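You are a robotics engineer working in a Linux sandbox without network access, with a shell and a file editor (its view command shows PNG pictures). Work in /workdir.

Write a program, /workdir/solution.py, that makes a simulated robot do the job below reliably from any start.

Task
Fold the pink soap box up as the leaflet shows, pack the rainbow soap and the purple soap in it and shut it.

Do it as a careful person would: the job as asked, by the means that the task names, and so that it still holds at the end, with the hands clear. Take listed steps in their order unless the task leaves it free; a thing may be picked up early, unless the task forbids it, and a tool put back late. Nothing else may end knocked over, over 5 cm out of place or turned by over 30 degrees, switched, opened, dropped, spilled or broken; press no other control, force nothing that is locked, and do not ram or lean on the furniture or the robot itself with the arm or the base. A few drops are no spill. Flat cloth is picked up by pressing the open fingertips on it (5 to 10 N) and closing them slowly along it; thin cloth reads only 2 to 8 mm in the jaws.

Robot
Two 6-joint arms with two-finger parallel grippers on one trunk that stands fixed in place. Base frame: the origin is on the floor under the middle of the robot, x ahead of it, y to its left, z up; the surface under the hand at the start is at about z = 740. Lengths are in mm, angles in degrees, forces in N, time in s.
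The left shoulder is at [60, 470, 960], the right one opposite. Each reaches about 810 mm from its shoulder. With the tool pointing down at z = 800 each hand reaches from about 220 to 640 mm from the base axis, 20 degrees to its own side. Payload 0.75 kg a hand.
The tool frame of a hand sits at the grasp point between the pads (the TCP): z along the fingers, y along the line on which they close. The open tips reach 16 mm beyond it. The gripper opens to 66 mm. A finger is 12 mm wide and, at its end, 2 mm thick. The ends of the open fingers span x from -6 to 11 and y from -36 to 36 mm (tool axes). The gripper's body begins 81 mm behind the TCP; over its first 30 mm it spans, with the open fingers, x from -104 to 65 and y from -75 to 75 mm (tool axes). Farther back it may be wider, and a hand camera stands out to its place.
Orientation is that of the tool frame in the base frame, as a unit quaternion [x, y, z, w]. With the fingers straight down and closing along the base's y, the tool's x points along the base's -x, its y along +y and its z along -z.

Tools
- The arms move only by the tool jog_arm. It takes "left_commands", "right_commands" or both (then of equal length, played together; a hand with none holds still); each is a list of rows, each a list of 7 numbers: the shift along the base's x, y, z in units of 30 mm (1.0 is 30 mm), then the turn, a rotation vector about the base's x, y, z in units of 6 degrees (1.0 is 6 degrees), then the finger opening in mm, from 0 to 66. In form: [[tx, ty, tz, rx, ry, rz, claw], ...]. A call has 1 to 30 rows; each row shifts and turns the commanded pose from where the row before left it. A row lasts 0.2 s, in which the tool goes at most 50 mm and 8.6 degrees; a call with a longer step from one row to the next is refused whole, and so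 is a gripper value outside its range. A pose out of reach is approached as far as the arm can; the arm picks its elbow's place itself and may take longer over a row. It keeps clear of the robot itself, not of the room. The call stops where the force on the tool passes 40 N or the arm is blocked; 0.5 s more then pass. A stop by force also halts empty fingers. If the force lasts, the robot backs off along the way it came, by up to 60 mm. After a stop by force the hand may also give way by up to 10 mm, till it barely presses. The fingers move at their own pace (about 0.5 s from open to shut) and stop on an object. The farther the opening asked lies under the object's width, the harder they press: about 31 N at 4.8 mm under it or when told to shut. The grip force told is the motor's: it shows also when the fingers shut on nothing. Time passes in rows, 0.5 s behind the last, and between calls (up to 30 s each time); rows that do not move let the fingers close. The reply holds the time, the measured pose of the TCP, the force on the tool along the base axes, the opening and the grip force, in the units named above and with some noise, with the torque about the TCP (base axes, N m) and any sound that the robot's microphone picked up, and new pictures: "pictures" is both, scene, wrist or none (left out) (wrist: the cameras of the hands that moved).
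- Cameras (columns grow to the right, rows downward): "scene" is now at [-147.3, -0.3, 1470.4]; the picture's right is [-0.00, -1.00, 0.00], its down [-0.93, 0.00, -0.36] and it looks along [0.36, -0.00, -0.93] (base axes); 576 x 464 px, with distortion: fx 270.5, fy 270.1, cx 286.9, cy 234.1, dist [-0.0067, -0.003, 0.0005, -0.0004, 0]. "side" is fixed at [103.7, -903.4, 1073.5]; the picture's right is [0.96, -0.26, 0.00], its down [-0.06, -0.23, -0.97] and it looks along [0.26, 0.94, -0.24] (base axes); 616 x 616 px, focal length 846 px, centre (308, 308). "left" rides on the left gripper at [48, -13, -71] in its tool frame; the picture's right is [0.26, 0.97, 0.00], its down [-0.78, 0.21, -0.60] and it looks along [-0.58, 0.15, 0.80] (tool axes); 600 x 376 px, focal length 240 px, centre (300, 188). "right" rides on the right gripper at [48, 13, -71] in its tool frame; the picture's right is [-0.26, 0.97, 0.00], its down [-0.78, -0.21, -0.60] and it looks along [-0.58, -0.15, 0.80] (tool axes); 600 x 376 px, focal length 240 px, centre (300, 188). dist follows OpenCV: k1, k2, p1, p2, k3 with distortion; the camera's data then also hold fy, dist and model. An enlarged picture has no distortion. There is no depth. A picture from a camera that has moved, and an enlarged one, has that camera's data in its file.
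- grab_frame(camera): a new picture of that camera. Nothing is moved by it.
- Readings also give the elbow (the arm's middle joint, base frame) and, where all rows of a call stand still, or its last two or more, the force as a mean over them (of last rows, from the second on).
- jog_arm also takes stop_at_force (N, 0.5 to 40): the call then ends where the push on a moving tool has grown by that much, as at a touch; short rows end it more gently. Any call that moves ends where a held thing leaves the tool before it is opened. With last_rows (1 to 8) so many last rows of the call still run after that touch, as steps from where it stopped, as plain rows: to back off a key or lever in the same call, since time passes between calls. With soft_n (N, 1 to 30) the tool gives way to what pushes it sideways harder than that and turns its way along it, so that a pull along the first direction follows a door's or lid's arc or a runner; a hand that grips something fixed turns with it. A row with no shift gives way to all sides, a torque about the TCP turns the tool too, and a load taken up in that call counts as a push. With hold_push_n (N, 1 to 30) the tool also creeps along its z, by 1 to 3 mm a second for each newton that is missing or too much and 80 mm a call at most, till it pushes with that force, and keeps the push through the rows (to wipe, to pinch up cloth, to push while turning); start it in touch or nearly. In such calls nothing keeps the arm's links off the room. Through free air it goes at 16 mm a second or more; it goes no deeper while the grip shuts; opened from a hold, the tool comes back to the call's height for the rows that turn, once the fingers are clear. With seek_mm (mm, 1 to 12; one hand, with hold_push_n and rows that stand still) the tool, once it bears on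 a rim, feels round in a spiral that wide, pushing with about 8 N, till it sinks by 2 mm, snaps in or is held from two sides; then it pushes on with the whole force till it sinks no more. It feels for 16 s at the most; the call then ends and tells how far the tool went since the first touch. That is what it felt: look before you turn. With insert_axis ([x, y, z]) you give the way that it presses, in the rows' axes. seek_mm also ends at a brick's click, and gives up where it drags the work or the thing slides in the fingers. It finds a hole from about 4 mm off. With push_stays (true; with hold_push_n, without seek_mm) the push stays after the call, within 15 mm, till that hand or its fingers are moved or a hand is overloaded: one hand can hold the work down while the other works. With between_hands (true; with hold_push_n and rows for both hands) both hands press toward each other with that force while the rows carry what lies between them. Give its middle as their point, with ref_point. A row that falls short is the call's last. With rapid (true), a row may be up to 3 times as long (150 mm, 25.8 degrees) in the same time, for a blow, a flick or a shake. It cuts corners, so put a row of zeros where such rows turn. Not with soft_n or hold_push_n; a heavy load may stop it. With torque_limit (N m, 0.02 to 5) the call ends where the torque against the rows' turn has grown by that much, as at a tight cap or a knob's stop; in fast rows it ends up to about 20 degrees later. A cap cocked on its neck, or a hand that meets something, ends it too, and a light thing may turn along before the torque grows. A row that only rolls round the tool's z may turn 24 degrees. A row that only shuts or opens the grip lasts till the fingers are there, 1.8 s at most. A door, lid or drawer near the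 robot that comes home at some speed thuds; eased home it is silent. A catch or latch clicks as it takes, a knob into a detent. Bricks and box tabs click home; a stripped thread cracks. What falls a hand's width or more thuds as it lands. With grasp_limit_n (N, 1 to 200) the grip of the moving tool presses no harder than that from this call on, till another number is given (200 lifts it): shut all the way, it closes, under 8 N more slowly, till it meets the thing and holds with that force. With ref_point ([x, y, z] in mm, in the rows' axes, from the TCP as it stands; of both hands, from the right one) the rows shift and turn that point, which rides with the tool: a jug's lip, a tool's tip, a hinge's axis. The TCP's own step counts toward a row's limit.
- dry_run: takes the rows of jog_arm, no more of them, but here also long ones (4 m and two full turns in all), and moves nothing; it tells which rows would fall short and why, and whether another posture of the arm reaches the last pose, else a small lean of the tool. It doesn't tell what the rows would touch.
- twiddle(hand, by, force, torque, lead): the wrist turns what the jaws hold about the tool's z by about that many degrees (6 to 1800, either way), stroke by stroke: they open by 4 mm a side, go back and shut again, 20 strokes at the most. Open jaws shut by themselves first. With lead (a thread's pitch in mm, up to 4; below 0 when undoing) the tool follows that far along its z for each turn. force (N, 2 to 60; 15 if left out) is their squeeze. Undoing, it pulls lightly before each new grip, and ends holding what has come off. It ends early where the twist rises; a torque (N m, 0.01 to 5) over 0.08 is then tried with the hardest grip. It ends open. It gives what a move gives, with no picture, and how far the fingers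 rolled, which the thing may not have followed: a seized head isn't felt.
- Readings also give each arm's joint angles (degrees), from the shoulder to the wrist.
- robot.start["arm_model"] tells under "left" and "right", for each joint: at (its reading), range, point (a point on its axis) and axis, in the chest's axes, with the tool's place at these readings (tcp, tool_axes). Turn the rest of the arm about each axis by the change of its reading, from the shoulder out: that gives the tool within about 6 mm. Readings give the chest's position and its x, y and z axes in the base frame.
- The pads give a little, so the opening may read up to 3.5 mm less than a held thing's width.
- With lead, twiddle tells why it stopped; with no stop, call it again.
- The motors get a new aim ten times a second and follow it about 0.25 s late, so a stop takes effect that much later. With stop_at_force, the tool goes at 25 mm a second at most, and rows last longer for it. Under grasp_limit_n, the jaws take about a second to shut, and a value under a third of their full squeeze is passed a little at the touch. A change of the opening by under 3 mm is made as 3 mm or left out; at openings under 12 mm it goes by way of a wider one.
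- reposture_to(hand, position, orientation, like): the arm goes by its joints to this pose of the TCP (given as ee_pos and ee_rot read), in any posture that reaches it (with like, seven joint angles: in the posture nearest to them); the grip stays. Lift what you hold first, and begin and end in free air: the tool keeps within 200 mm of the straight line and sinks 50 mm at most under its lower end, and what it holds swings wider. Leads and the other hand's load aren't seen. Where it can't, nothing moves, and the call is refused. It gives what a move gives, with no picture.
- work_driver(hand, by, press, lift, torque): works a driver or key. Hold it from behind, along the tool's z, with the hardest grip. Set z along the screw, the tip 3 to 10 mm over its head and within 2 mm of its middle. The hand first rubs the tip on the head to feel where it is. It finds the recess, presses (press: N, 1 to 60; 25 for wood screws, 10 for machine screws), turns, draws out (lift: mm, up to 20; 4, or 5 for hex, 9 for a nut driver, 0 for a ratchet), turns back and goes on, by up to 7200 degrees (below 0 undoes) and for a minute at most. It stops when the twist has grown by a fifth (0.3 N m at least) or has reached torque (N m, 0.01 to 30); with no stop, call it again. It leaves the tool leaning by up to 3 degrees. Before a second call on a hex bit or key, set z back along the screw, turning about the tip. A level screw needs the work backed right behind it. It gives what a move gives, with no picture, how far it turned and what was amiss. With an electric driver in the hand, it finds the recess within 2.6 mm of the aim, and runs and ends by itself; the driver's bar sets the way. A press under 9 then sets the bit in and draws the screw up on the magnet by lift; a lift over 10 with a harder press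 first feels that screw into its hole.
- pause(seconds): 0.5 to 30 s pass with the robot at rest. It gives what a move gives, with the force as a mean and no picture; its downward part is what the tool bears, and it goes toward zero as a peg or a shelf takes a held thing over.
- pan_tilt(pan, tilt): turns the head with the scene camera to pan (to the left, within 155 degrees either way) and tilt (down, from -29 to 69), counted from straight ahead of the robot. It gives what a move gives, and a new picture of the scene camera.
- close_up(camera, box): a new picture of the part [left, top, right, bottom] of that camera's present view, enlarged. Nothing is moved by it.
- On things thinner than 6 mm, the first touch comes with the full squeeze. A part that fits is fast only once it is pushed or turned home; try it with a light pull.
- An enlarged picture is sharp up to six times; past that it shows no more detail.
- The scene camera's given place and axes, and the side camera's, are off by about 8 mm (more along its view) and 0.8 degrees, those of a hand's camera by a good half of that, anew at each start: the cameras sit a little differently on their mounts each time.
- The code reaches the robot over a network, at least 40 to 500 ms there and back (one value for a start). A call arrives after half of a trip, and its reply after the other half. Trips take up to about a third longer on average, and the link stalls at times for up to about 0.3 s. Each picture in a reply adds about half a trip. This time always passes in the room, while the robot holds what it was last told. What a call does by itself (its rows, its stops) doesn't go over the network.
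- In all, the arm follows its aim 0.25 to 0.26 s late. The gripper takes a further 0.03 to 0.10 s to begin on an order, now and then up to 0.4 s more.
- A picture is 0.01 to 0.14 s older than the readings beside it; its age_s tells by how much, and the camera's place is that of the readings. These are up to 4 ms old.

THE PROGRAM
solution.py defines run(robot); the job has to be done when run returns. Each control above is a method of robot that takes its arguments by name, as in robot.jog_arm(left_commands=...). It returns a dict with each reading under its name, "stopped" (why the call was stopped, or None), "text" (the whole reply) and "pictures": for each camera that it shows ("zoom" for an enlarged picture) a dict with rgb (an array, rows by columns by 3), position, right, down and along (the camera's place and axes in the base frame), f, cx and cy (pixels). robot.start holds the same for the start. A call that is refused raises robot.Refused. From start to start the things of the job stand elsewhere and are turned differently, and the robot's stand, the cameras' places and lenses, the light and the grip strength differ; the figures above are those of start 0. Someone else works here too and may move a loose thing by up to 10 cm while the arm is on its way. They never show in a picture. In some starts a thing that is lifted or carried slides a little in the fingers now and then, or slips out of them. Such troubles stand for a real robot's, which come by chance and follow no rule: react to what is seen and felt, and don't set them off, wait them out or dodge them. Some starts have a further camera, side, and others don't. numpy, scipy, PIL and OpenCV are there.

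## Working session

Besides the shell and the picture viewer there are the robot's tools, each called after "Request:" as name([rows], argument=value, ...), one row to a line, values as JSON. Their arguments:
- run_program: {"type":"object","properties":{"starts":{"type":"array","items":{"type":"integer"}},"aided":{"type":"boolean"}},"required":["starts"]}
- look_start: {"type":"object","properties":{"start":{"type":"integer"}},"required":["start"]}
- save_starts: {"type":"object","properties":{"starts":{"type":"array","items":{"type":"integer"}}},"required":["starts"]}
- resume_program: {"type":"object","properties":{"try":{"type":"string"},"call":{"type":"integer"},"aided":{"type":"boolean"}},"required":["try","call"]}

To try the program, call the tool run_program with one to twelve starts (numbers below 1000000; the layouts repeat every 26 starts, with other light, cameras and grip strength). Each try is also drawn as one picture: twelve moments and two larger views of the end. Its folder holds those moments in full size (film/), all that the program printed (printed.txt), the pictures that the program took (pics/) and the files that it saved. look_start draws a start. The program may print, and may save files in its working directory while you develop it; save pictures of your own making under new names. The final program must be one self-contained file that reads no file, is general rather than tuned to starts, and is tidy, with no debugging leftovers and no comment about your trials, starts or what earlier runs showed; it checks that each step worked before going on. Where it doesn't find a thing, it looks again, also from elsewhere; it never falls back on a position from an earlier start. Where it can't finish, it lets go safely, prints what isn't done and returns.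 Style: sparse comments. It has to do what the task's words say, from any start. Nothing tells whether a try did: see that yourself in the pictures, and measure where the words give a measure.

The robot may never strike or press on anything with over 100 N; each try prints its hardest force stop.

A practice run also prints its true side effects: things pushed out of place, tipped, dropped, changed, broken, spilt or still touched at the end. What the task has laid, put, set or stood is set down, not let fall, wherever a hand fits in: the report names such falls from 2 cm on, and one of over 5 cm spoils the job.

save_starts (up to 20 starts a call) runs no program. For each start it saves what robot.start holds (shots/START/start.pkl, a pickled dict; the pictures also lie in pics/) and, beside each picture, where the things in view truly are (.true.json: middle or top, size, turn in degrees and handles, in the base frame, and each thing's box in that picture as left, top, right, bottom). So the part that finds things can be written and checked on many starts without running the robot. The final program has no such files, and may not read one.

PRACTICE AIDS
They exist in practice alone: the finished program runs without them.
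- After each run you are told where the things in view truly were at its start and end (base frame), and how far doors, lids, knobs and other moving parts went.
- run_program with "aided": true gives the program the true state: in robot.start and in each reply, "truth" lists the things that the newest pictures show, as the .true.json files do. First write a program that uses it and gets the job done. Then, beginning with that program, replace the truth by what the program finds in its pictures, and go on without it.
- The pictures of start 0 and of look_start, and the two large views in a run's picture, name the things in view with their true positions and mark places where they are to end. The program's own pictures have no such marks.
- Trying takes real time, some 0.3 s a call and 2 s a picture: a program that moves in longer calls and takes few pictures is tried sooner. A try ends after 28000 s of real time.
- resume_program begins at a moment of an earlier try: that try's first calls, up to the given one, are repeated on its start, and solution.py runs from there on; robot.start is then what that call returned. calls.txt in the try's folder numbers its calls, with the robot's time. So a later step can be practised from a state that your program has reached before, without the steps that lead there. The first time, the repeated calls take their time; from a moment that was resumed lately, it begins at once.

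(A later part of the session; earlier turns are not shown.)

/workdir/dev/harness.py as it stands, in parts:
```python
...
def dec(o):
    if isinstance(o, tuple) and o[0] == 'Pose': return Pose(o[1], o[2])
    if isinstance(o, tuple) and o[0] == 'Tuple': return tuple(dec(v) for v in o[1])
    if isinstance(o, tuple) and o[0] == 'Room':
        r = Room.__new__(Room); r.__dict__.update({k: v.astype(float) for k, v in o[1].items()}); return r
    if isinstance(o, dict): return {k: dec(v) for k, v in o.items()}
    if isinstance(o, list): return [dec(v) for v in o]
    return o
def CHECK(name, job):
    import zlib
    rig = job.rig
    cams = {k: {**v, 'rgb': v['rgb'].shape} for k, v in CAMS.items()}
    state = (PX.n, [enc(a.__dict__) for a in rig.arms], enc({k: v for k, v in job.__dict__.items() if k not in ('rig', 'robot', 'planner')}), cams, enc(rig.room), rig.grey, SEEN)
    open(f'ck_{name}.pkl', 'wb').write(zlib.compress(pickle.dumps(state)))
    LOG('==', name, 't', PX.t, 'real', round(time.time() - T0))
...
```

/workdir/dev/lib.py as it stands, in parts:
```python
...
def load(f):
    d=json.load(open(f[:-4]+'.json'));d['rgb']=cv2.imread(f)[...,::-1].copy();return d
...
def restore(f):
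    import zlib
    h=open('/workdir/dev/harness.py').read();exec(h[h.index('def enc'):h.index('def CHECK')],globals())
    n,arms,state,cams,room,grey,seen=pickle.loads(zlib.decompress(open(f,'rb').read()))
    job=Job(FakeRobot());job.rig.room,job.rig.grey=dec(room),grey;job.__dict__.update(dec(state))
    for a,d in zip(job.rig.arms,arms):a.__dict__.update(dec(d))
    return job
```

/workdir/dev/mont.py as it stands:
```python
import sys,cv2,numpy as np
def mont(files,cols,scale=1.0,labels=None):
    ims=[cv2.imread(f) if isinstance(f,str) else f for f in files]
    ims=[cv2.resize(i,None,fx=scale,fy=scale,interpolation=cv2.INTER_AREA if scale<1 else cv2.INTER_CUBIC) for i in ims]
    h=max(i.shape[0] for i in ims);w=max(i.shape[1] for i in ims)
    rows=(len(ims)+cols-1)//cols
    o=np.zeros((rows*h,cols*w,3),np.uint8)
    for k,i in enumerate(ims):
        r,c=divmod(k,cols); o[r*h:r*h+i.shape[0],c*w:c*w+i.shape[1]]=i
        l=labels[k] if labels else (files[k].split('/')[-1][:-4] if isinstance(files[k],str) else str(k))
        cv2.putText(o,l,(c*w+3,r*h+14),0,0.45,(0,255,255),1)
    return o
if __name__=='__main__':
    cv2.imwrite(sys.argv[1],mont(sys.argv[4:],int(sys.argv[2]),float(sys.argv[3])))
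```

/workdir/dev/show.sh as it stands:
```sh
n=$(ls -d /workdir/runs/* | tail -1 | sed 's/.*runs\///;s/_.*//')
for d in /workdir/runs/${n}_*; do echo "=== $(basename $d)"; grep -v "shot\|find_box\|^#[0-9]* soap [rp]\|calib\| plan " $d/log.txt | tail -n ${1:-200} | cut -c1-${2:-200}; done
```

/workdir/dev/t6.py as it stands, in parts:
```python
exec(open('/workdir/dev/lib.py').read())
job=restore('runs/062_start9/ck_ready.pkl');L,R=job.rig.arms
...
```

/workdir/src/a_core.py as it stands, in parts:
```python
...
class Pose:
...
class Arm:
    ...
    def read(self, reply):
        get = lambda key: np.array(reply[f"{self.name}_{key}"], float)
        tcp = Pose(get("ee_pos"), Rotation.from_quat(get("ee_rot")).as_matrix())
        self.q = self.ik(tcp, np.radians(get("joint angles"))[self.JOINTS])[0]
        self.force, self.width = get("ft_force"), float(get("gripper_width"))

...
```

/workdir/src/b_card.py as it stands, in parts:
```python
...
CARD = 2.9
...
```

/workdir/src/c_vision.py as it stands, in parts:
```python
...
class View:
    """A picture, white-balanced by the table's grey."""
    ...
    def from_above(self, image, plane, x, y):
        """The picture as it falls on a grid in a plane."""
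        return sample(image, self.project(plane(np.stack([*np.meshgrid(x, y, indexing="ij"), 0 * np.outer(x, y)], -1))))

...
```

Request:
run_program(starts=[9,10,25], aided=true)

```text
start 9: the program ran to its end; ended at 438 s after 202 calls; force stops 1, the hardest at 44 N; side effects: soap box roll is still touched; soap box inner is still touched; picture: runs/063_start9/film.png
truly, at the start (base frame, mm): pink soap box middle [322.0, 53.0, 741.0], turned -87.0 degrees; rainbow soap middle [406.0, -261.0, 758.0], turned -165.0 degrees; pink soap box inside top [323.0, 53.0, 743.0], turned -87.0 degrees; purple soap middle [424.0, -355.0, 758.0], turned -172.0 degrees; soap board middle [415.0, -308.0, 743.0], turned -169.0 degrees; pink soap box right front ear middle [256.0, -54.0, 741.0], turned to 0.0 degrees (shut 90.0, open 0.0); pink soap box front wall middle [252.0, 50.0, 741.0], turned to -0.0 degrees (shut 90.0, open 0.0); pink soap box right side middle [326.0, -52.0, 741.0], turned to 0.0 degrees (shut 90.0, open 0.0); pink soap box wall top middle [231.0, 49.0, 741.0], turned to -0.0 degrees (shut 90.0, open 0.0); pink soap box inner wall middle [210.0, 48.0, 741.0], turned to -0.0 degrees (shut 90.0, open 0.0); pink soap box right back ear middle [395.0, -48.0, 741.0], turned to 0.0 degrees (shut 90.0, open 0.0); pink soap box back wall middle [391.0, 56.0, 741.0], turned to -0.0 degrees (shut 90.0, open 0.0); pink soap box left front ear middle [247.0, 154.0, 741.0], turned to 0.0 degrees (shut 90.0, open 0.0); pink soap box left side middle [317.0, 158.0, 741.0], turned to 0.0 degrees (shut 90.0, open 0.0); pink soap box right lid wing middle [462.0, -36.0, 741.0], turned to 0.0 degrees (shut 90.0, open 0.0); pink soap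 box lid middle [456.0, 59.0, 741.0], turned to -0.0 degrees (shut 90.0, open 0.0)
truly, at the end (base frame, mm): pink soap box middle [420.0, 81.0, 741.0], turned 177.0 degrees; rainbow soap middle [406.0, -261.0, 758.0], turned -165.0 degrees; pink soap box inside top [420.0, 79.0, 743.0], turned 177.0 degrees; purple soap middle [424.0, -355.0, 758.0], turned -172.0 degrees; pink soap box back wall middle [417.0, 11.0, 741.0], turned to -0.0 degrees (shut 90.0, open 0.0); pink soap box inner wall middle [422.0, 137.0, 780.0], turned to -1.2 degrees (shut 90.0, open 0.0); pink soap box wall top middle [423.0, 154.0, 769.0], turned to 103.3 degrees (shut 90.0, open 0.0); pink soap box front wall middle [423.0, 145.0, 754.0], turned to 45.3 degrees (shut 90.0, open 0.0); pink soap box lid middle [414.0, -54.0, 742.0], turned to 0.4 degrees (shut 90.0, open 0.0); pink soap box left front ear middle [490.0, 127.0, 763.0], turned to 86.4 degrees (shut 90.0, open 0.0); pink soap box left back ear middle [487.0, 27.0, 763.0], turned to 84.9 degrees (shut 90.0, open 0.0); pink soap box right back ear middle [348.0, 34.0, 762.0], turned to 85.3 degrees (shut 90.0, open 0.0); pink soap box right front ear middle [354.0, 133.0, 763.0], turned to 86.0 degrees (shut 90.0, open 0.0); pink soap box left lid wing middle [508.0, -60.0, 742.0], turned to 0.1 degrees (shut 90.0, open 0.0); pink soap box left side middle [509.0, 76.0, 759.0], turned to 80.0 degrees (shut 90.0, open 0.0); pink soap box lid flap middle [411.0, -114.0, 742.0], turned to -0.0 degrees (shut 90.0, open 0.0)
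truly, parts that move: pink soap box right front ear turns from 90 (shut) to 0 (open) degrees: 0 at the start, -4 to 144.4 on the way, 86 at the end; pink soap box front wall turns from 90 (shut) to 0 (open) degrees: -0 at the start, -0 to 90 on the way, 45.3 at the end; pink soap box right side turns from 90 (shut) to 0 (open) degrees: 0 at the start, 0 to 136.2 on the way, 80.2 at the end; pink soap box wall top turns from 90 (shut) to 0 (open) degrees: -0 at the start, -0 to 106.5 on the way, 103.3 at the end; pink soap box inner wall turns from 90 (shut) to 0 (open) degrees: -0 at the start, -1.5 to 13.6 on the way, -1.2 at the end; pink soap box right back ear turns from 90 (shut) to 0 (open) degrees: 0 at the start, -4 to 145.2 on the way, 85.3 at the end; pink soap box back wall turns from 90 (shut) to 0 (open) degrees: -0 at the start, -0.3 to 0.3 on the way, -0 at the end; pink soap box left front ear turns from 90 (shut) to 0 (open) degrees: 0 at the start, -3 to 144.1 on the way, 86.4 at the end
QUIT ['measuring', 'right side', 'left side']

start 10: the program ran to its end; ended at 503 s after 251 calls; force stops 0; side effects: none; picture: runs/063_start10/film.png
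truly, at the start (base frame, mm): pink soap box middle [328.0, 167.0, 741.0], turned -147.0 degrees; rainbow soap middle [294.0, -324.0, 758.0], turned -20.0 degrees; pink soap box inside top [329.0, 166.0, 743.0], turned -147.0 degrees; purple soap middle [334.0, -236.0, 758.0], turned -27.0 degrees; pink soap box left side middle [416.0, 224.0, 741.0], turned to 0.0 degrees (shut 90.0, open 0.0); pink soap box back wall middle [366.0, 109.0, 741.0], turned to -0.0 degrees (shut 90.0, open 0.0); pink soap box left back ear middle [453.0, 166.0, 741.0], turned to 0.0 degrees (shut 90.0, open 0.0); pink soap box front wall middle [290.0, 226.0, 741.0], turned to -0.0 degrees (shut 90.0, open 0.0); pink soap box left front ear middle [377.0, 283.0, 741.0], turned to 0.0 degrees (shut 90.0, open 0.0); pink soap box wall top middle [278.0, 244.0, 741.0], turned to -0.0 degrees (shut 90.0, open 0.0); pink soap box left lid wing middle [481.0, 104.0, 741.0], turned to 0.0 degrees (shut 90.0, open 0.0); pink soap box lid middle [400.0, 55.0, 741.0], turned to -0.0 degrees (shut 90.0, open 0.0); pink soap box inner wall middle [267.0, 262.0, 741.0], turned to -0.0 degrees (shut 90.0, open 0.0); soap board middle [314.0, -280.0, 743.0], turned -24.0 degrees; pink soap box right side middle [240.0, 111.0, 741.0], turned to 0.0 degrees (shut 90.0, open 0.0); pink soap box right back ear middle [277.0, 53.0, 741.0], turned to 0.0 degrees (shut 90.0, open 0.0)
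truly, at the end (base frame, mm): pink soap box middle [434.0, 63.0, 741.0], turned 178.0 degrees; rainbow soap middle [294.0, -324.0, 758.0], turned -20.0 degrees; pink soap box inside top [434.0, 62.0, 743.0], turned 178.0 degrees; purple soap middle [334.0, -236.0, 758.0], turned -27.0 degrees; pink soap box back wall middle [431.0, -6.0, 742.0], turned to 0.3 degrees (shut 90.0, open 0.0); pink soap box lid middle [428.0, -71.0, 742.0], turned to 0.4 degrees (shut 90.0, open 0.0); pink soap box right back ear middle [358.0, 16.0, 766.0], turned to 85.3 degrees (shut 90.0, open 0.0); pink soap box left back ear middle [505.0, 9.0, 765.0], turned to 82.6 degrees (shut 90.0, open 0.0); pink soap box wall top middle [437.0, 125.0, 773.0], turned to 152.8 degrees (shut 90.0, open 0.0); pink soap box front wall middle [436.0, 121.0, 759.0], turned to 69.2 degrees (shut 90.0, open 0.0); pink soap box inner wall middle [436.0, 110.0, 758.0], turned to 3.9 degrees (shut 90.0, open 0.0); pink soap box right side middle [341.0, 67.0, 758.0], turned to 68.4 degrees (shut 90.0, open 0.0); pink soap box left side middle [527.0, 59.0, 759.0], turned to 69.3 degrees (shut 90.0, open 0.0); pink soap box right lid wing middle [334.0, -69.0, 742.0], turned to 0.1 degrees (shut 90.0, open 0.0); pink soap box left lid wing middle [523.0, -77.0, 742.0], turned to 0.0 degrees (shut 90.0, open 0.0); pink soap box left front ear middle [520.0, 88.0, 761.0], turned to 156.1 degrees (shut 90.0, open 0.0)
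truly, parts that move: pink soap box left side turns from 90 (shut) to 0 (open) degrees: 0 at the start, 0 to 136.9 on the way, 69.3 at the end; pink soap box back wall turns from 90 (shut) to 0 (open) degrees: -0 at the start, -0.2 to 8.7 on the way, 0.3 at the end; pink soap box left back ear turns from 90 (shut) to 0 (open) degrees: 0 at the start, -5.5 to 140.3 on the way, 82.6 at the end; pink soap box front wall turns from 90 (shut) to 0 (open) degrees: -0 at the start, -0.1 to 106.8 on the way, 69.2 at the end; pink soap box left front ear turns from 90 (shut) to 0 (open) degrees: 0 at the start, -5.5 to 169.8 on the way, 156.1 at the end; pink soap box wall top turns from 90 (shut) to 0 (open) degrees: -0 at the start, -0 to 157.9 on the way, 152.8 at the end; pink soap box left lid wing turns from 90 (shut) to 0 (open) degrees: 0 at the start, 0 to 0 on the way, 0 at the end; pink soap box lid turns from 90 (shut) to 0 (open) degrees: -0 at the start, -0.1 to 0.7 on the way, 0.4 at the end
QUIT ['measuring', 'left side', 'right side']

start 25: the program ran to its end; ended at 547 s after 218 calls; force stops 1, the hardest at 40 N; side effects: soap box roll is still touched; soap box inner is still touched; picture: runs/063_start25/film.png
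truly, at the start (base frame, mm): pink soap box middle [376.0, 97.0, 741.0], turned -7.0 degrees; rainbow soap middle [499.0, -362.0, 758.0], turned 3.0 degrees; pink soap box inside top [376.0, 98.0, 743.0], turned -7.0 degrees; purple soap middle [500.0, -266.0, 758.0], turned -4.0 degrees; soap board middle [500.0, -314.0, 743.0], turned -1.0 degrees; pink soap box front wall middle [367.0, 27.0, 741.0], turned to -0.0 degrees (shut 90.0, open 0.0); pink soap box wall top middle [365.0, 6.0, 741.0], turned to -0.0 degrees (shut 90.0, open 0.0); pink soap box inner wall middle [362.0, -15.0, 741.0], turned to -0.0 degrees (shut 90.0, open 0.0); pink soap box left front ear middle [264.0, 39.0, 741.0], turned to 0.0 degrees (shut 90.0, open 0.0); pink soap box left side middle [272.0, 109.0, 741.0], turned to 0.0 degrees (shut 90.0, open 0.0); pink soap box right front ear middle [471.0, 14.0, 741.0], turned to 0.0 degrees (shut 90.0, open 0.0); pink soap box back wall middle [384.0, 166.0, 741.0], turned to -0.0 degrees (shut 90.0, open 0.0); pink soap box right side middle [480.0, 84.0, 741.0], turned to 0.0 degrees (shut 90.0, open 0.0); pink soap box left back ear middle [280.0, 177.0, 741.0], turned to 0.0 degrees (shut 90.0, open 0.0); pink soap box right back ear middle [487.0, 152.0, 741.0], turned to 0.0 degrees (shut 90.0, open 0.0); pink soap box lid middle [392.0, 230.0, 741.0], turned to -0.0 degrees (shut 90.0, open 0.0)
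truly, at the end (base frame, mm): pink soap box middle [427.0, 73.0, 742.0], turned 177.0 degrees; rainbow soap middle [499.0, -362.0, 758.0], turned 3.0 degrees; pink soap box inside top [427.0, 72.0, 743.0], turned 177.0 degrees; purple soap middle [500.0, -266.0, 758.0], turned -4.0 degrees; pink soap box inner wall middle [430.0, 126.0, 780.0], turned to -1.4 degrees (shut 90.0, open 0.0); pink soap box wall top middle [431.0, 144.0, 771.0], turned to 104.5 degrees (shut 90.0, open 0.0); pink soap box back wall middle [423.0, 4.0, 741.0], turned to -0.2 degrees (shut 90.0, open 0.0); pink soap box front wall middle [431.0, 136.0, 756.0], turned to 50.6 degrees (shut 90.0, open 0.0); pink soap box lid middle [420.0, -61.0, 742.0], turned to 1.0 degrees (shut 90.0, open 0.0); pink soap box left back ear middle [495.0, 20.0, 764.0], turned to 85.0 degrees (shut 90.0, open 0.0); pink soap box left front ear middle [499.0, 116.0, 764.0], turned to 93.6 degrees (shut 90.0, open 0.0); pink soap box right front ear middle [362.0, 126.0, 763.0], turned to 88.0 degrees (shut 90.0, open 0.0); pink soap box right back ear middle [355.0, 27.0, 762.0], turned to 84.2 degrees (shut 90.0, open 0.0); pink soap box left lid wing middle [514.0, -68.0, 742.0], turned to 0.1 degrees (shut 90.0, open 0.0); pink soap box lid flap middle [416.0, -121.0, 743.0], turned to 0.1 degrees (shut 90.0, open 0.0); pink soap box right lid wing middle [325.0, -58.0, 742.0], turned to 0.1 degrees (shut 90.0, open 0.0)
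truly, parts that move: pink soap box front wall turns from 90 (shut) to 0 (open) degrees: -0 at the start, -0.1 to 83.1 on the way, 50.6 at the end; pink soap box wall top turns from 90 (shut) to 0 (open) degrees: -0 at the start, -0 to 108.8 on the way, 104.5 at the end; pink soap box inner wall turns from 90 (shut) to 0 (open) degrees: -0 at the start, -1.7 to 13.8 on the way, -1.4 at the end; pink soap box left front ear turns from 90 (shut) to 0 (open) degrees: 0 at the start, 0 to 145.8 on the way, 93.6 at the end; pink soap box left side turns from 90 (shut) to 0 (open) degrees: 0 at the start, -0.1 to 129.7 on the way, 76.4 at the end; pink soap box right front ear turns from 90 (shut) to 0 (open) degrees: 0 at the start, -3.5 to 144.7 on the way, 88 at the end; pink soap box back wall turns from 90 (shut) to 0 (open) degrees: -0 at the start, -0.3 to 0.4 on the way, -0.2 at the end; pink soap box right side turns from 90 (shut) to 0 (open) degrees: 0 at the start, 0 to 135.9 on the way, 80.4 at the end
QUIT ['measuring', 'left side', 'right side']
```

```bash
cd /workdir; sh dev/show.sh
```

```text
=== 063_start10
#4 survey err [ 3.5 -9.7 -0.2] at [ 328.  167. -147.    0.]
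#40 survey err [-1.7  2.9 -0.2]
#40 == ready t 75.7 real 69
#40 do left side [ 326.4  169.9 -147.2] 0.38 left [[-90 [38.0 24.0 -120 36.0 0.60]] [-1 [28.0 0.0 -120 36.0 0.60]] [-1 [38.0 24.0 -120 36.0 0.60]]]
#42 locate left 130 0.87 [-0.5  0.1 -1. ] {} |  err [-2.2  3.  -0.2]
#45 locate left 95 0.99 [-0.5  0.9  0.2] {} |  err [-2.6  3.9 -0.2]
#48 pressed [-5.2  0.6] |  at [ 326.  167. -147.    0.]
#56 pried [-11.4  21.4] 20.8 |  {LS:38.3}
#62 over [-2.1  0.6] |  {LS:137 LBE:-5.5 LFE:-5.5}
#65 locate left 102 1.00 [-0.6 -4.3 -0.6] {left side:[85 79.5]} |  {LS:80.3 LBE:-1.0 LFE:-0.90} err [ 0.8  0.6 -0.3] at [ 324.  166. -146.    0.]
#70 locate left 114 0.65 [-2.7  2.7 -0.5] {} |  err [-3.   2.3 -0.5]
#71 ear 2.1
#73 turned 2.1 |  {LFE:144 LS:81.7}
#81 locate left 118 0.89 [-3.  -1.1  0. ] {} |  {LS:80.4 LFE:84.8} err [-5.   2.2  0.3]
#82 ear 2.1
#84 turned 2.7 |  {LBE:140 LS:82.0} at [ 322.  166. -144.    0.]
#89 == left_side t 203 real 206
#89 slide [left left side -1 0] [[319 168 -145] [380 40.0 -100]] 8
#92 locate left 128 0.81 [1.4 0.4 0.1] {} |  {LS:80.6 LBE:83.0} err [-1.6  2.5  0. ]
#93 carry 2.1
#96 locate left 132 0.80 [-0.5 -0.  -1. ] {} |  {LS:79.4} err [-1.5  3.  -0.5] at [ 381.   37. -100.    0.]
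#96 do right side [ 379.5   40.  -100.5] 0.45 right [[-90 [-28.0 0.0 0.0 36.0 0.60]] [1 [-18.0 0.0 0.0 36.0 0.60]] [1 [-18.0 0.0 0.0 36.0 0.60]]]
#100 locate right 140 0.87 [ 0.2 -3.6 -0.9] {} |  err [-1.3 -0.6 -0.2]
#103 locate right 101 0.83 [ 1.2 -0.7 -1.1] {} |  err [-1.1 -0.3 -0.2]
#106 pressed [-5.   0.3] | 
#113 pried [-21.1  30.2] 20.8 |  {RS:62.6}
#119 over [-2.6  2.1] |  {RS:134} at [ 383.   37. -100.    0.]
#122 locate right 70 1.00 [ 1.2  0.5 -0.1] {right side:[80 79.7]} |  {RS:78.9} err [-0.9 -0.9  0. ]
#127 locate right 88 0.96 [-0.5  6.6 -2.1] {} |  err [-1.3  5.7  0.8]
#128 ear 3.8
#130 turned 2.3 |  {RFE:144 RS:86.9}
#135 locate right 105 0.87 [ 2.3 -4.9 -0.8] {} |  {RFE:84.6 RS:79.0} err [1.  0.9 0.2]
#136 ear 2.3
#138 turned 2.1 |  {RBE:145 RS:82.5}
#143 == right_side t 347 real 354
#143 slide [right right side -1 -25] [[384 37.9 -99.8] [420 80.0 -180]] 10
#147 locate right 106 0.96 [-1.7  2.4 -2.9] {} |  {RS:79.1 RBE:85.6} err [-0.7  2.3  1. ]
#148 carry 2.1
#151 locate right 109 0.96 [3.3 7.6 0.3] {} |  err [ 0.3  6.6 -1.7] at [423.  81. 180.   0.]
#151 do front wall [423.3  87.6 178.3] 0.07 left [[-90 [0.0 47.0 -90.0 36.0 0.60]] [-90 [0.0 68.0 -90.0 36.0 0.60]]]
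#154 locate left 53 0.78 [-1.9 -2.3 -0.1] {} |  err [-1.5  4.3 -0.6]
#157 locate left 75 0.99 [-0.3 -0.1 -0.1] {} |  err [-1.8  4.2 -0.7]
#160 pressed [-2.9  0.8] | 
#168 pried [-10.9  29.8] 32.1 |  {IW:13.5 WT:16.4 FW:12.0}
#173 raised {IW:9.9 WT:13.8 FW:9.4}
#186 curled [-26.3  45.4] |  {IW:7.3 WT:56.7 FW:99.6 LFE:131 RFE:131 LS:71.2 RS:71.4} at [424.  79. 179.   0.]
#189 locate left 159 0.84 [ 5.  -7.7 -1.2] {front wall:[55 50.5]} |  {IW:1.5 WT:30.4 FW:56.6 LFE:84.8 RFE:84.6} err [ 2.2 -1.5 -0.4]
#195 [[57 36] [29 56]] -0.25 -0.48 -0.81 [0.32 1] | 
#197 [[42 36] [14 56]] 1.5 0.64 -0.81 [0.60 0] |  {FW:70.8}
#200 [[28 33] [0 55]] -0.93 0.03 0.89 [1.7 1] |  {WT:34.4 FW:86.3 LFE:90.7 RFE:90.6}
#202 [[16 29] [-12 51]] 0.81 -0.02 0.49 [2.0 0] |  {WT:40.8 IW:3.2 FW:95.6 LFE:108 RFE:108}
#206 [[7 24] [-21 44]] -1.0 1.4 0.69 [3.4 2] |  {WT:55.1 IW:7.7 FW:101 LFE:133 RFE:134 LS:70.3}
#210 [[5 22] [-23 37]] -0.65 4.5 0.14 [20.0 2] |  {WT:58.1 IW:9.6 FW:103 LFE:145 RFE:146 LS:72.2}
#214 [[3 20] [-23 30]] -2.3 11.6 0.04 [26.3 2] |  {WT:59.6 LFE:150 RFE:148}
#217 STOP stopped in row 1 (left hand): the held thing left the tool; the commanded pose is now the measured one
#218 [[2 17] [-21 23]] -2.0 10.7 1.2 [0.0 2] |  {WT:96.2 BW:2.0 IW:4.3 FW:99.7 LFE:163 LS:65.2 RFE:163} at [426.  79. 178.   2.]
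#220 STOP stopped in row 4 (left hand): the held thing left the tool; the commanded pose is now the measured one
#222 [[2 12] [-20 16]] -1.9 9.6 0.54 [18.7 2] |  {WT:114 FW:102 BW:0.10 LFE:169 LS:69.8 RFE:169 RS:69.3} at [425.  78. 177.   0.]
#224 STOP stopped in row 4 (left hand): the held thing left the tool; the commanded pose is now the measured one
#226 [[2 9] [-19 11]] -1.3 6.5 0.30 [15.2 2] |  {WT:138 IW:6.7 FW:83.8 LFE:164 RFE:164} at [426.  73. 179.   0.]
#228 rock -7 0 17.6 0 |  {WT:143 FW:81.8 IW:5.7 BW:5.5 LFE:163 RFE:162} at [430.  71. 178.   6.]
#230 rock -6 7 15.3 0 |  {WT:148 FW:75.7 LFE:160 RFE:159}
#232 rock -5 14 12.8 0 |  {WT:153 FW:69.4 IW:4.1 BW:4.5 LFE:156 RFE:156} at [431.  69. 178.   5.]
#234 rock -4 7 13.2 0 |  {WT:154 IW:2.5 BW:7.3} at [433.  68. 178.   7.]
#236 rock -3.5 0 14.7 0 |  {BW:8.7} at [433.  67. 177.   9.]
#238 rock -3.5 10 12.4 0 |  {BW:5.7} at [432.  68. 178.   6.]
#240 rock -3.5 0 14.5 0 |  {WT:155 BW:6.9 IW:1.0} at [434.  66. 178.   7.]
#242 rock -3.5 10 11.8 0 |  {BW:4.6} at [432.  67. 178.   5.]
#244 rock -3.5 0 13.4 0 |  {WT:157 BW:5.9 IW:-0.50} at [434.  65. 178.   6.]
#246 rock -3.5 10 10.9 0 |  {BW:3.9} at [432.  65. 178.   4.]
#248 rock -3.5 0 12.8 0 |  {WT:158 BW:5.1 IW:-2.1} at [434.  63. 178.   5.]
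#250 TROUBLE the tabs didn't click |  {BW:0.30 WT:153 IW:3.9} at [434.  63. 178.   0.]
#251 end t 503 real 535
=== 063_start25
#4 survey err [-5.3 -3.4  0.5] at [376.  97.  -7.   0.]
#38 survey err [ 1.4 -2.6  0.5]
#38 == ready t 84.0 real 75
#38 slide [[[0 0]] 20] [[377 94.4 -6.8] [400 120 -10.0]] 3
#40 locate left 94 0.81 [-0.1  0.8 -1.1] {} |  err [ 1.2 -1.8 -0.1]
#43 dragged [[-5.1  0.2 -0.4]]
#47 survey err [ 1.5 -2.6  0.9] at [396. 120.  -6.   0.]
#47 slide [[[92 140] [-104 -62]] 20] [[398 117 -5.1] [400 80.0 60.0]] 8
#50 locate left 103 0.97 [-1.2  2.6  0.1] {} |  err [0.3 0.  0.1]
#53 dragged [[ 0.8  4.1 -0.5] [-4.  -3.  -0.6]]
#58 survey err [ 4.  -2.7 -0.1] at [405.  81.  51.   0.]
#58 do left side [409.   78.3  50.9] 0.49 right [[90 [28.0 0.0 180 36.0 0.60]] [1 [28.0 0.0 180 36.0 0.60]] [1 [28.0 0.0 180 36.0 0.60]]]
#60 locate right 88 0.75 [-3.7 -0.5 -0.2] {} |  err [ 0.3 -3.2  0.3]
#63 locate right 87 0.76 [ 0.5  0.3 -0.3] {} |  err [ 0.8 -2.9  0.3]
#66 pressed [-3.6  1.7] | 
#79 pried [-4.6 11. ] 20.8 |  {LS:23.6} at [406.  83.  51.   0.]
#85 over [-2.2  2.4] |  {LS:130} at [408.  85.  50.   0.]
#88 locate right 60 0.65 [ 2.7  3.7 -0.5] {left side:[85 76.4]} |  {LS:76.2} err [ 0.6 -3.2  1. ]
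#90 locate right 75 0.96 [-0.4  0.8 -1.8] {} |  err [ 0.1 -2.3  0.8]
#91 ear 2.1
#93 turned 1.8 |  {LFE:146 LS:86.1}
#98 locate right 108 0.59 [1.8 1.8 0.8] {} |  {LS:76.3 LFE:86.3} err [ 2.  -0.5  0.3]
#99 ear 2.1
#101 turned 2.1 |  {LBE:144 LS:85.8}
#106 == left_side t 276 real 278
#106 slide [right left side 1 0] [[410 84.5 50.3] [440 40.0 90.0]] 6
#109 locate right 94 0.80 [-3.2 -3.2 -0.4] {} |  {LS:76.4 LBE:85.2} err [ 0.8 -3.7  0.6] at [406.  85.  50.   0.]
#110 carry 1.8
#113 locate right 90 0.79 [-2.6 -1.8 -3.4] {} |  err [ 0.4 -3.8  0.1] at [437.  42.  90.   0.]
#113 do right side [437.4  38.2  90.1] 0.31 left [[-90 [-28.0 0.0 0.0 36.0 0.60]] [1 [-18.0 0.0 0.0 36.0 0.60]] [1 [-18.0 0.0 0.0 36.0 0.60]]]
#116 locate left 81 0.83 [ 2.2  3.4 -0.4] {} |  err [ 2.6 -0.4 -0.3]
#119 locate left 79 0.83 [ 0.3 -0.1 -0.6] {} |  err [ 2.9 -0.5 -0.3]
#122 pressed [-2.9  0.2] | 
#129 pried [-10.1  20.9] 20.8 |  {RS:56.4} at [438.  40.  89.   0.]
#135 over [-1.5  0.1] |  {RS:136 RFE:-3.5 RBE:-3.5}
#138 locate left 61 1.00 [ 0.1 -3.   0.2] {right side:[85 78.9]} |  {RS:80.2 RFE:-1.0 RBE:-1.0} err [ 2.  -1.5  0.4]
#143 locate left 76 0.99 [ 0.4  1.8 -0.6] {} |  err [2.4 0.3 0.3]
#144 ear 1.8
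#146 turned 2.1 |  {RFE:144 RS:83.6}
#151 locate left 94 0.88 [-1.6 -4.6 -0.7] {} |  {RS:80.3 RFE:85.7} err [ 0.7 -4.2 -1. ]
#152 ear 2.1
#154 turned 1.8 |  {RBE:142 RS:84.3}
#159 == right_side t 429 real 432
#159 slide [left right side 1 0] [[439 35.8 88.0] [420 80.0 180]] 11
#163 locate left 167 0.99 [ 0.7 -1.  -1.7] {} |  {RS:80.4 RBE:84.3} err [ 1.4 -4.3 -1.7]
#164 carry 1.8
#167 locate left 164 0.99 [ 2.7 -2.4 -2.5] {} |  {RS:78.8} err [ 3.7 -0.4 -1.3] at [419.  78. 180.   0.]
#167 do front wall [422.7  77.6 178.7] 0.08 left [[-90 [0.0 47.0 -90.0 36.0 0.60]] [-90 [0.0 68.0 -90.0 36.0 0.60]]]
#169 locate left 53 0.81 [-1.2  0.5  0.3] {} |  err [ 2.4  0.1 -0.4]
#172 locate left 52 0.89 [0.6 0.5 0.2] {} |  err [ 2.   0.6 -0.3] at [ 420.   78. -180.    0.]
#175 pressed [-2.1  0.1] |  at [420.  78. 180.   0.]
#183 pried [-12.8  32.3] 32.1 |  {IW:13.8 WT:24.3 FW:10.6}
#188 raised {IW:9.7} at [421.  76. 179.   0.]
#201 curled [-26.4  46.4] |  {IW:13.5 WT:75.0 FW:80.8 LFE:100 RFE:94.6 LS:79.9 RS:81.4}
#204 locate left 55 0.92 [  0.7 -17.4  -3.7] {front wall:[50 38.8]} |  {IW:1.4 WT:42.6 FW:45.5 LS:76.5 RS:80.4 LFE:86.3 RFE:85.7} err [  1.7 -14.8   2.7]
#209 [[57 36] [29 56]] 1.4 -0.70 -1.5 [1.2 0] | 
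#211 [[42 36] [14 56]] -0.27 1.1 -1.5 [1.3 0] |  {FW:48.3}
#215 [[28 33] [0 55]] 4.2 1.5 0.09 [14.8 2] |  {IW:-0.30 WT:109 FW:38.5}
#217 STOP stopped in row 5 (left hand): the force on the tool passed its limit at 40 N (the readings are from after the 
#217 TROUBLE stopped in row 5 (left hand): the force on the tool passed its limit at 40 N (the readings are from after the stop); the commanded pose is now the measured one |  {IW:-1.4 WT:105 FW:50.9 
#218 end t 546 real 552
=== 063_start9
#4 survey err [21.6  5.9 -0.7] at [322.  53. -87.   0.]
#15 detour left [23.9 30.2]
#31 detour right [24.2 30.2]
#38 survey err [ 5.4 -6.  -0.7]
#38 == ready t 72.5 real 64
#38 do right side [327.5  47.  -88.1] 0.33 right [[-90 [-38.0 0.0 -30.0 36.0 0.60]] [1 [-28.0 0.0 -30.0 36.0 0.60]] [1 [-28.0 0.0 -30.0 36.0 0.60]]]
#41 locate right 125 0.77 [-6.  -0.9 -0.4] {} |  err [-0.5 -6.8 -1.1]
#44 locate right 100 0.73 [ 1.  -0.2 -0.7] {} |  err [ 0.5 -7.  -1. ]
#47 pressed [-2.5  0.2] | 
#54 pried [-10.2  22.5] 20.8 |  {RS:69.2}
#60 over [-1.3  1.8] |  {RS:136 RFE:-4.0 RBE:-4.0}
#63 locate right 75 0.79 [2.3 1.9 0. ] {right side:[80 77.9]} |  {RS:80.0 RFE:-1.0 RBE:-1.0} err [ 1.8 -5.1 -0.6]
#68 locate right 90 0.74 [-1.   4.2  0.1] {} |  err [ 0.9 -1.  -0.1]
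#69 ear 2.6
#71 turned 1.9 |  {RFE:144 RS:82.1}
#76 locate right 107 0.86 [ 4.2 -7.8 -1.3] {} |  {RS:80.1 RFE:84.6} err [ 6.  -7.8 -0.6]
#77 ear 1.9
#79 turned 1.9 |  {RBE:145 RS:83.6}
#84 == right_side t 198 real 197
#84 slide [right right side 1 0] [[328 44.2 -88.6] [360 -20.0 -90.0]] 5
#87 locate right 150 0.93 [-0.3 -0.3 -0.7] {} |  {RS:80.2 RBE:85.5} err [ 5.7 -8.  -0.3]
#88 carry 1.9
#91 locate right 143 0.91 [-2.  -0.8 -2.1] {} |  {RS:77.8} err [ 4.  -8.8 -0.7] at [354. -12. -89.   0.]
#91 do left side [358.  -20.8 -89.7] 0.52 left [[-90 [38.0 0.0 180 22.0 0.40]] [1 [28.0 0.0 180 22.0 0.40]] [1 [28.0 0.0 180 22.0 0.40]]]
#94 locate left 124 0.92 [ 0.6  5.3 -1.7] {} |  err [ 4.6 -3.5 -1. ]
#97 locate left 126 0.93 [ 0.7  0.8 -1.8] {} |  err [ 4.3 -3.7 -1. ]
#100 pressed [-3.8 -1.4] | 
#106 pried [-10.8  19.6] 20.8 |  {LS:70.2} at [356. -12. -90.   0.]
#112 over [-4.2  1.5] |  {LS:136 LBE:-3.0 LFE:-3.0}
#115 locate left 97 0.95 [ 0.8 -2.2 -1.2] {left side:[80 78.8]} |  {LS:79.7 LBE:-1.2 LFE:-1.1} err [ 4.1 -5.  -1. ]
#121 locate left 81 0.96 [-3.1 -5.  -0.3] {} |  err [  1.  -10.   -1.9]
#122 ear 2.6
#124 turned 1.9 |  {LFE:144 LS:86.2}
#129 locate left 98 0.82 [ 2.9  3.9 -1.2] {} |  {LS:79.8 LFE:84.9} err [ 3.9 -5.1 -0.8]
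#130 ear 1.9
#132 turned 1.9 |  {LBE:144 LS:84.7}
#137 == left_side t 339 real 341
#137 slide [right right side 1 25] [[360 -18.1 -90.8] [420 80.0 -180]] 11
#139 locate right 138 0.76 [-0.3 -3.5 -1.2] {} |  {LBE:85.0 LS:79.9} err [ 3.7 -8.6 -0.2]
#140 carry 1.9
#143 locate right 142 0.88 [-2.  -2.4 -1.5] {} |  err [ 5.  -8.4 -0.5] at [ 413.   86. -179.    0.]
#143 do front wall [ 418.    77.6 -179.5] 0.07 left [[-90 [0.0 47.0 -90.0 36.0 0.60]] [-90 [0.0 68.0 -90.0 36.0 0.60]]]
#146 locate left 79 0.76 [-0.2  6.  -1.6] {} |  err [ 4.9 -2.4 -1.2]
#149 locate left 76 0.74 [ 0.4  0.6 -1.7] {} |  err [ 5.3 -1.8 -1.3]
#152 pressed [-3.3 -2.2] | 
#160 pried [-14.1  30.9] 32.1 |  {IW:13.5 WT:20.8 FW:13.7}
#165 raised {IW:10.5 WT:19.3 FW:11.3} at [414.  85. 180.   0.]
#179 curled [-23.8  44.8] |  {IW:13.5 WT:66.9 FW:87.0 LFE:96.8 RFE:96.8 RS:80.4}
#182 locate left 100 0.70 [ 5.8 -7.6 -3.9] {front wall:[40 54.6]} |  {IW:1.4 WT:36.7 FW:48.2 LFE:84.9 RFE:84.6} err [10.1 -7.4 -1.5]
#189 [[57 36] [29 56]] -0.02 0.84 -1.8 [2.1 2] |  {FW:37.3}
#191 [[42 36] [14 56]] -0.58 0.11 -1.8 [1.1 0] | 
#195 [[28 33] [0 55]] 2.1 -0.27 0.19 [2.5 2] |  {FW:45.5}
#199 [[16 29] [-12 51]] 5.5 2.1 -0.11 [21.6 2] |  {IW:-1.5 WT:106}
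#201 STOP stopped in row 5 (left hand): the force on the tool passed its limit at 44 N (the readings are from after the 
#201 TROUBLE stopped in row 5 (left hand): the force on the tool passed its limit at 44 N (the readings are from after the stop); the commanded pose is now the measured one |  {WT:104 LFE:87.9 RFE:87.
#202 end t 438 real 445
```

```bash
cd /workdir && python3 dev/mont.py dev/m.png 3 1 runs/063_start10/o0{157,189,127}.jpg runs/063_start25/o0{172,204,098}.jpg runs/063_start9/o0{149,182,121}.jpg
```

```text
(no output)
```

View /workdir/dev/m.png

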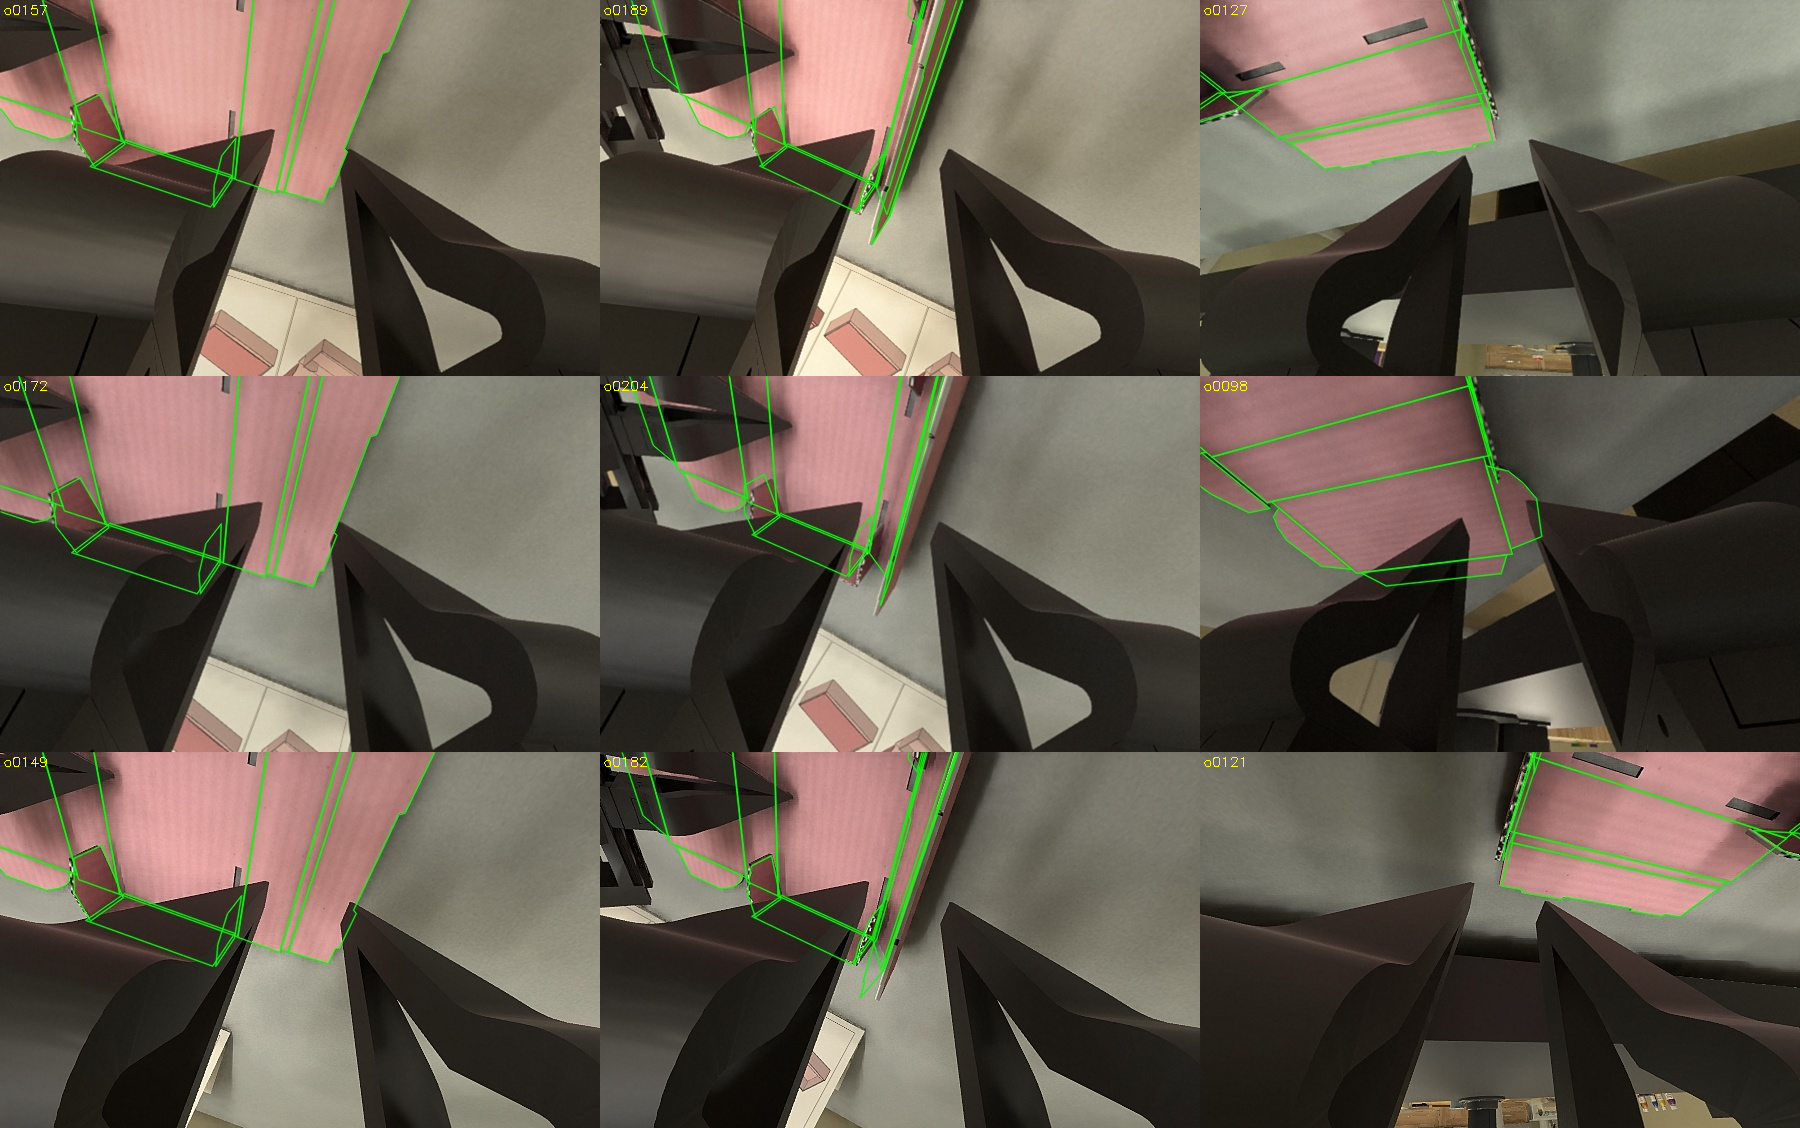

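```bash
cd /workdir && ls runs/063_start9/pics | head -8; cat >> dev/lib.py <<'E'
def kept(run,n):
    h=open('/workdir/dev/harness.py').read();exec(h[h.index('def enc'):h.index('def CHECK')],globals())
    pose,box,angles,grey=pickle.load(open(f'/workdir/runs/{run}/o{n:04d}.pkl','rb'))
    f=[f for f in sorted(glob.glob(f'/workdir/runs/{run}/pics/*.png')) if PICNO(run,f)==n][0]
    v=View(load(f),grey[f[:-4].split('_')[-1]]);v.pose=dec(pose);return v,dec(box),angles
E
head -12 runs/063_start9/calls.txt | cut -c1-200; cat runs/063_start9/pics/$(ls runs/063_start9/pics | grep json | sed -n 30p)
```

```text
000_left.json
000_left.png
000_right.json
000_right.png
000_scene.json
000_scene.png
000_side.json
000_side.png
1 3.4 s jog_arm
2 4.8 s jog_arm
3 6.1 s pan_tilt
4 6.2 s close_up
5 11.5 s jog_arm
6 11.6 s grab_frame
7 11.7 s grab_frame
8 14.8 s jog_arm
9 14.9 s grab_frame
10 18.8 s jog_arm
11 18.9 s grab_frame
12 22.2 s jog_arm
{"position": [362.6, -34.5, 900.9], "right": [-0.2565, -0.9389, -0.2294], "down": [-0.7635, 0.0513, 0.6438], "along": [-0.5927, 0.3403, -0.73], "f": 240.3, "cx": 300.0, "cy": 188.0, "age_s": 0.027}
```

```bash
cd /workdir && ls runs/063_start9/pics | grep png | sed -n 5,60p | tr '\n' ' '; grep -c "grab_frame\|close_up\|pan_tilt" runs/063_start9/calls.txt;  ls runs/063_start9/pics | grep -c png
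```

```text
003_scene.png 004_zoom.png 007_left.png 008_left.png 010_left.png 013_left.png 015_left.png 018_left.png 020_left.png 023_left.png 027_right.png 028_right.png 030_right.png 033_right.png 035_right.png 038_right.png 041_right.png 043_right.png 046_scene.png 047_zoom.png 051_right.png 055_right.png 060_right.png 068_right.png 077_right.png 079_right.png 085_right.png 090_right.png 096_right.png 101_right.png 110_right.png 115_right.png 118_left.png 122_left.png 126_left.png 133_left.png 140_left.png 142_left.png 149_left.png 153_left.png 158_left.png 163_left.png 170_right.png 175_right.png 178_left.png 181_left.png 186_left.png 194_left.png 198_left.png 214_left.png 216_left.png 225_left.png 227_left.png 231_left.png 235_left.png 237_left.png 56
60
```

```bash
cd /workdir && python3 - <<'E'
p='dev/lib.py';s=open(p).read()
s=s[:s.index('def kept')]+'''_P={}
def kept(run,n):
    h=open('/workdir/dev/harness.py').read();exec(h[h.index('def enc'):h.index('def CHECK')],globals())
    pose,box,angles,grey,*more=pickle.load(open(f'/workdir/runs/{run}/o{n:04d}.pkl','rb'))
    if run not in _P:_P[run]={f:cv2.resize(cv2.imread(f),(60,38),interpolation=3).astype(float) for f in glob.glob(f'/workdir/runs/{run}/pics/*t.png')}
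    o=cv2.resize(cv2.imread(f'/workdir/runs/{run}/o{n:04d}.jpg'),(60,38),interpolation=3)
    f=min(_P[run],key=lambda f:np.abs(_P[run][f]-o).mean())
    v=View(load(f),grey[f[:-4].split('_')[-1]]);v.pose=dec(pose);v.more=[dec(m) for m in more];return v,dec(box),angles
'''
open(p,'w').write(s)
E
cat > dev/t7.py <<'E'
exec(open('/workdir/dev/lib.py').read())
out=[]
for run,n in(('063_start9',41),('063_start10',42),('063_start25',60),('063_start25',40),('063_start10',100),('063_start9',94)):
    v,b,a=kept(run,n)
    im=np.nan_to_num(v.from_above(v.rgb,b*Pose((0,0,CARD)),np.arange(-80,80,.125),np.arange(-56,-34,.125))).astype(np.uint8).swapaxes(0,1)[...,::-1].copy()
    for x in range(-80,80,10):cv2.line(im,((x+80)*8,0),((x+80)*8,12),(0,0,0));cv2.putText(im,str(x),((x+80)*8+2,22),0,.4,(0,0,0))
    for y in range(-54,-34,2):
        for c in(0,630):cv2.line(im,(c,(y+56)*8),(c+15,(y+56)*8),(0,0,0));cv2.putText(im,str(y),(c+16,(y+56)*8+4),0,.4,(0,0,0))
    out.append(im)
cv2.imwrite('/workdir/dev/m.png',np.vstack(out))
E
python3 dev/t7.py
```

```text
(no output)
```

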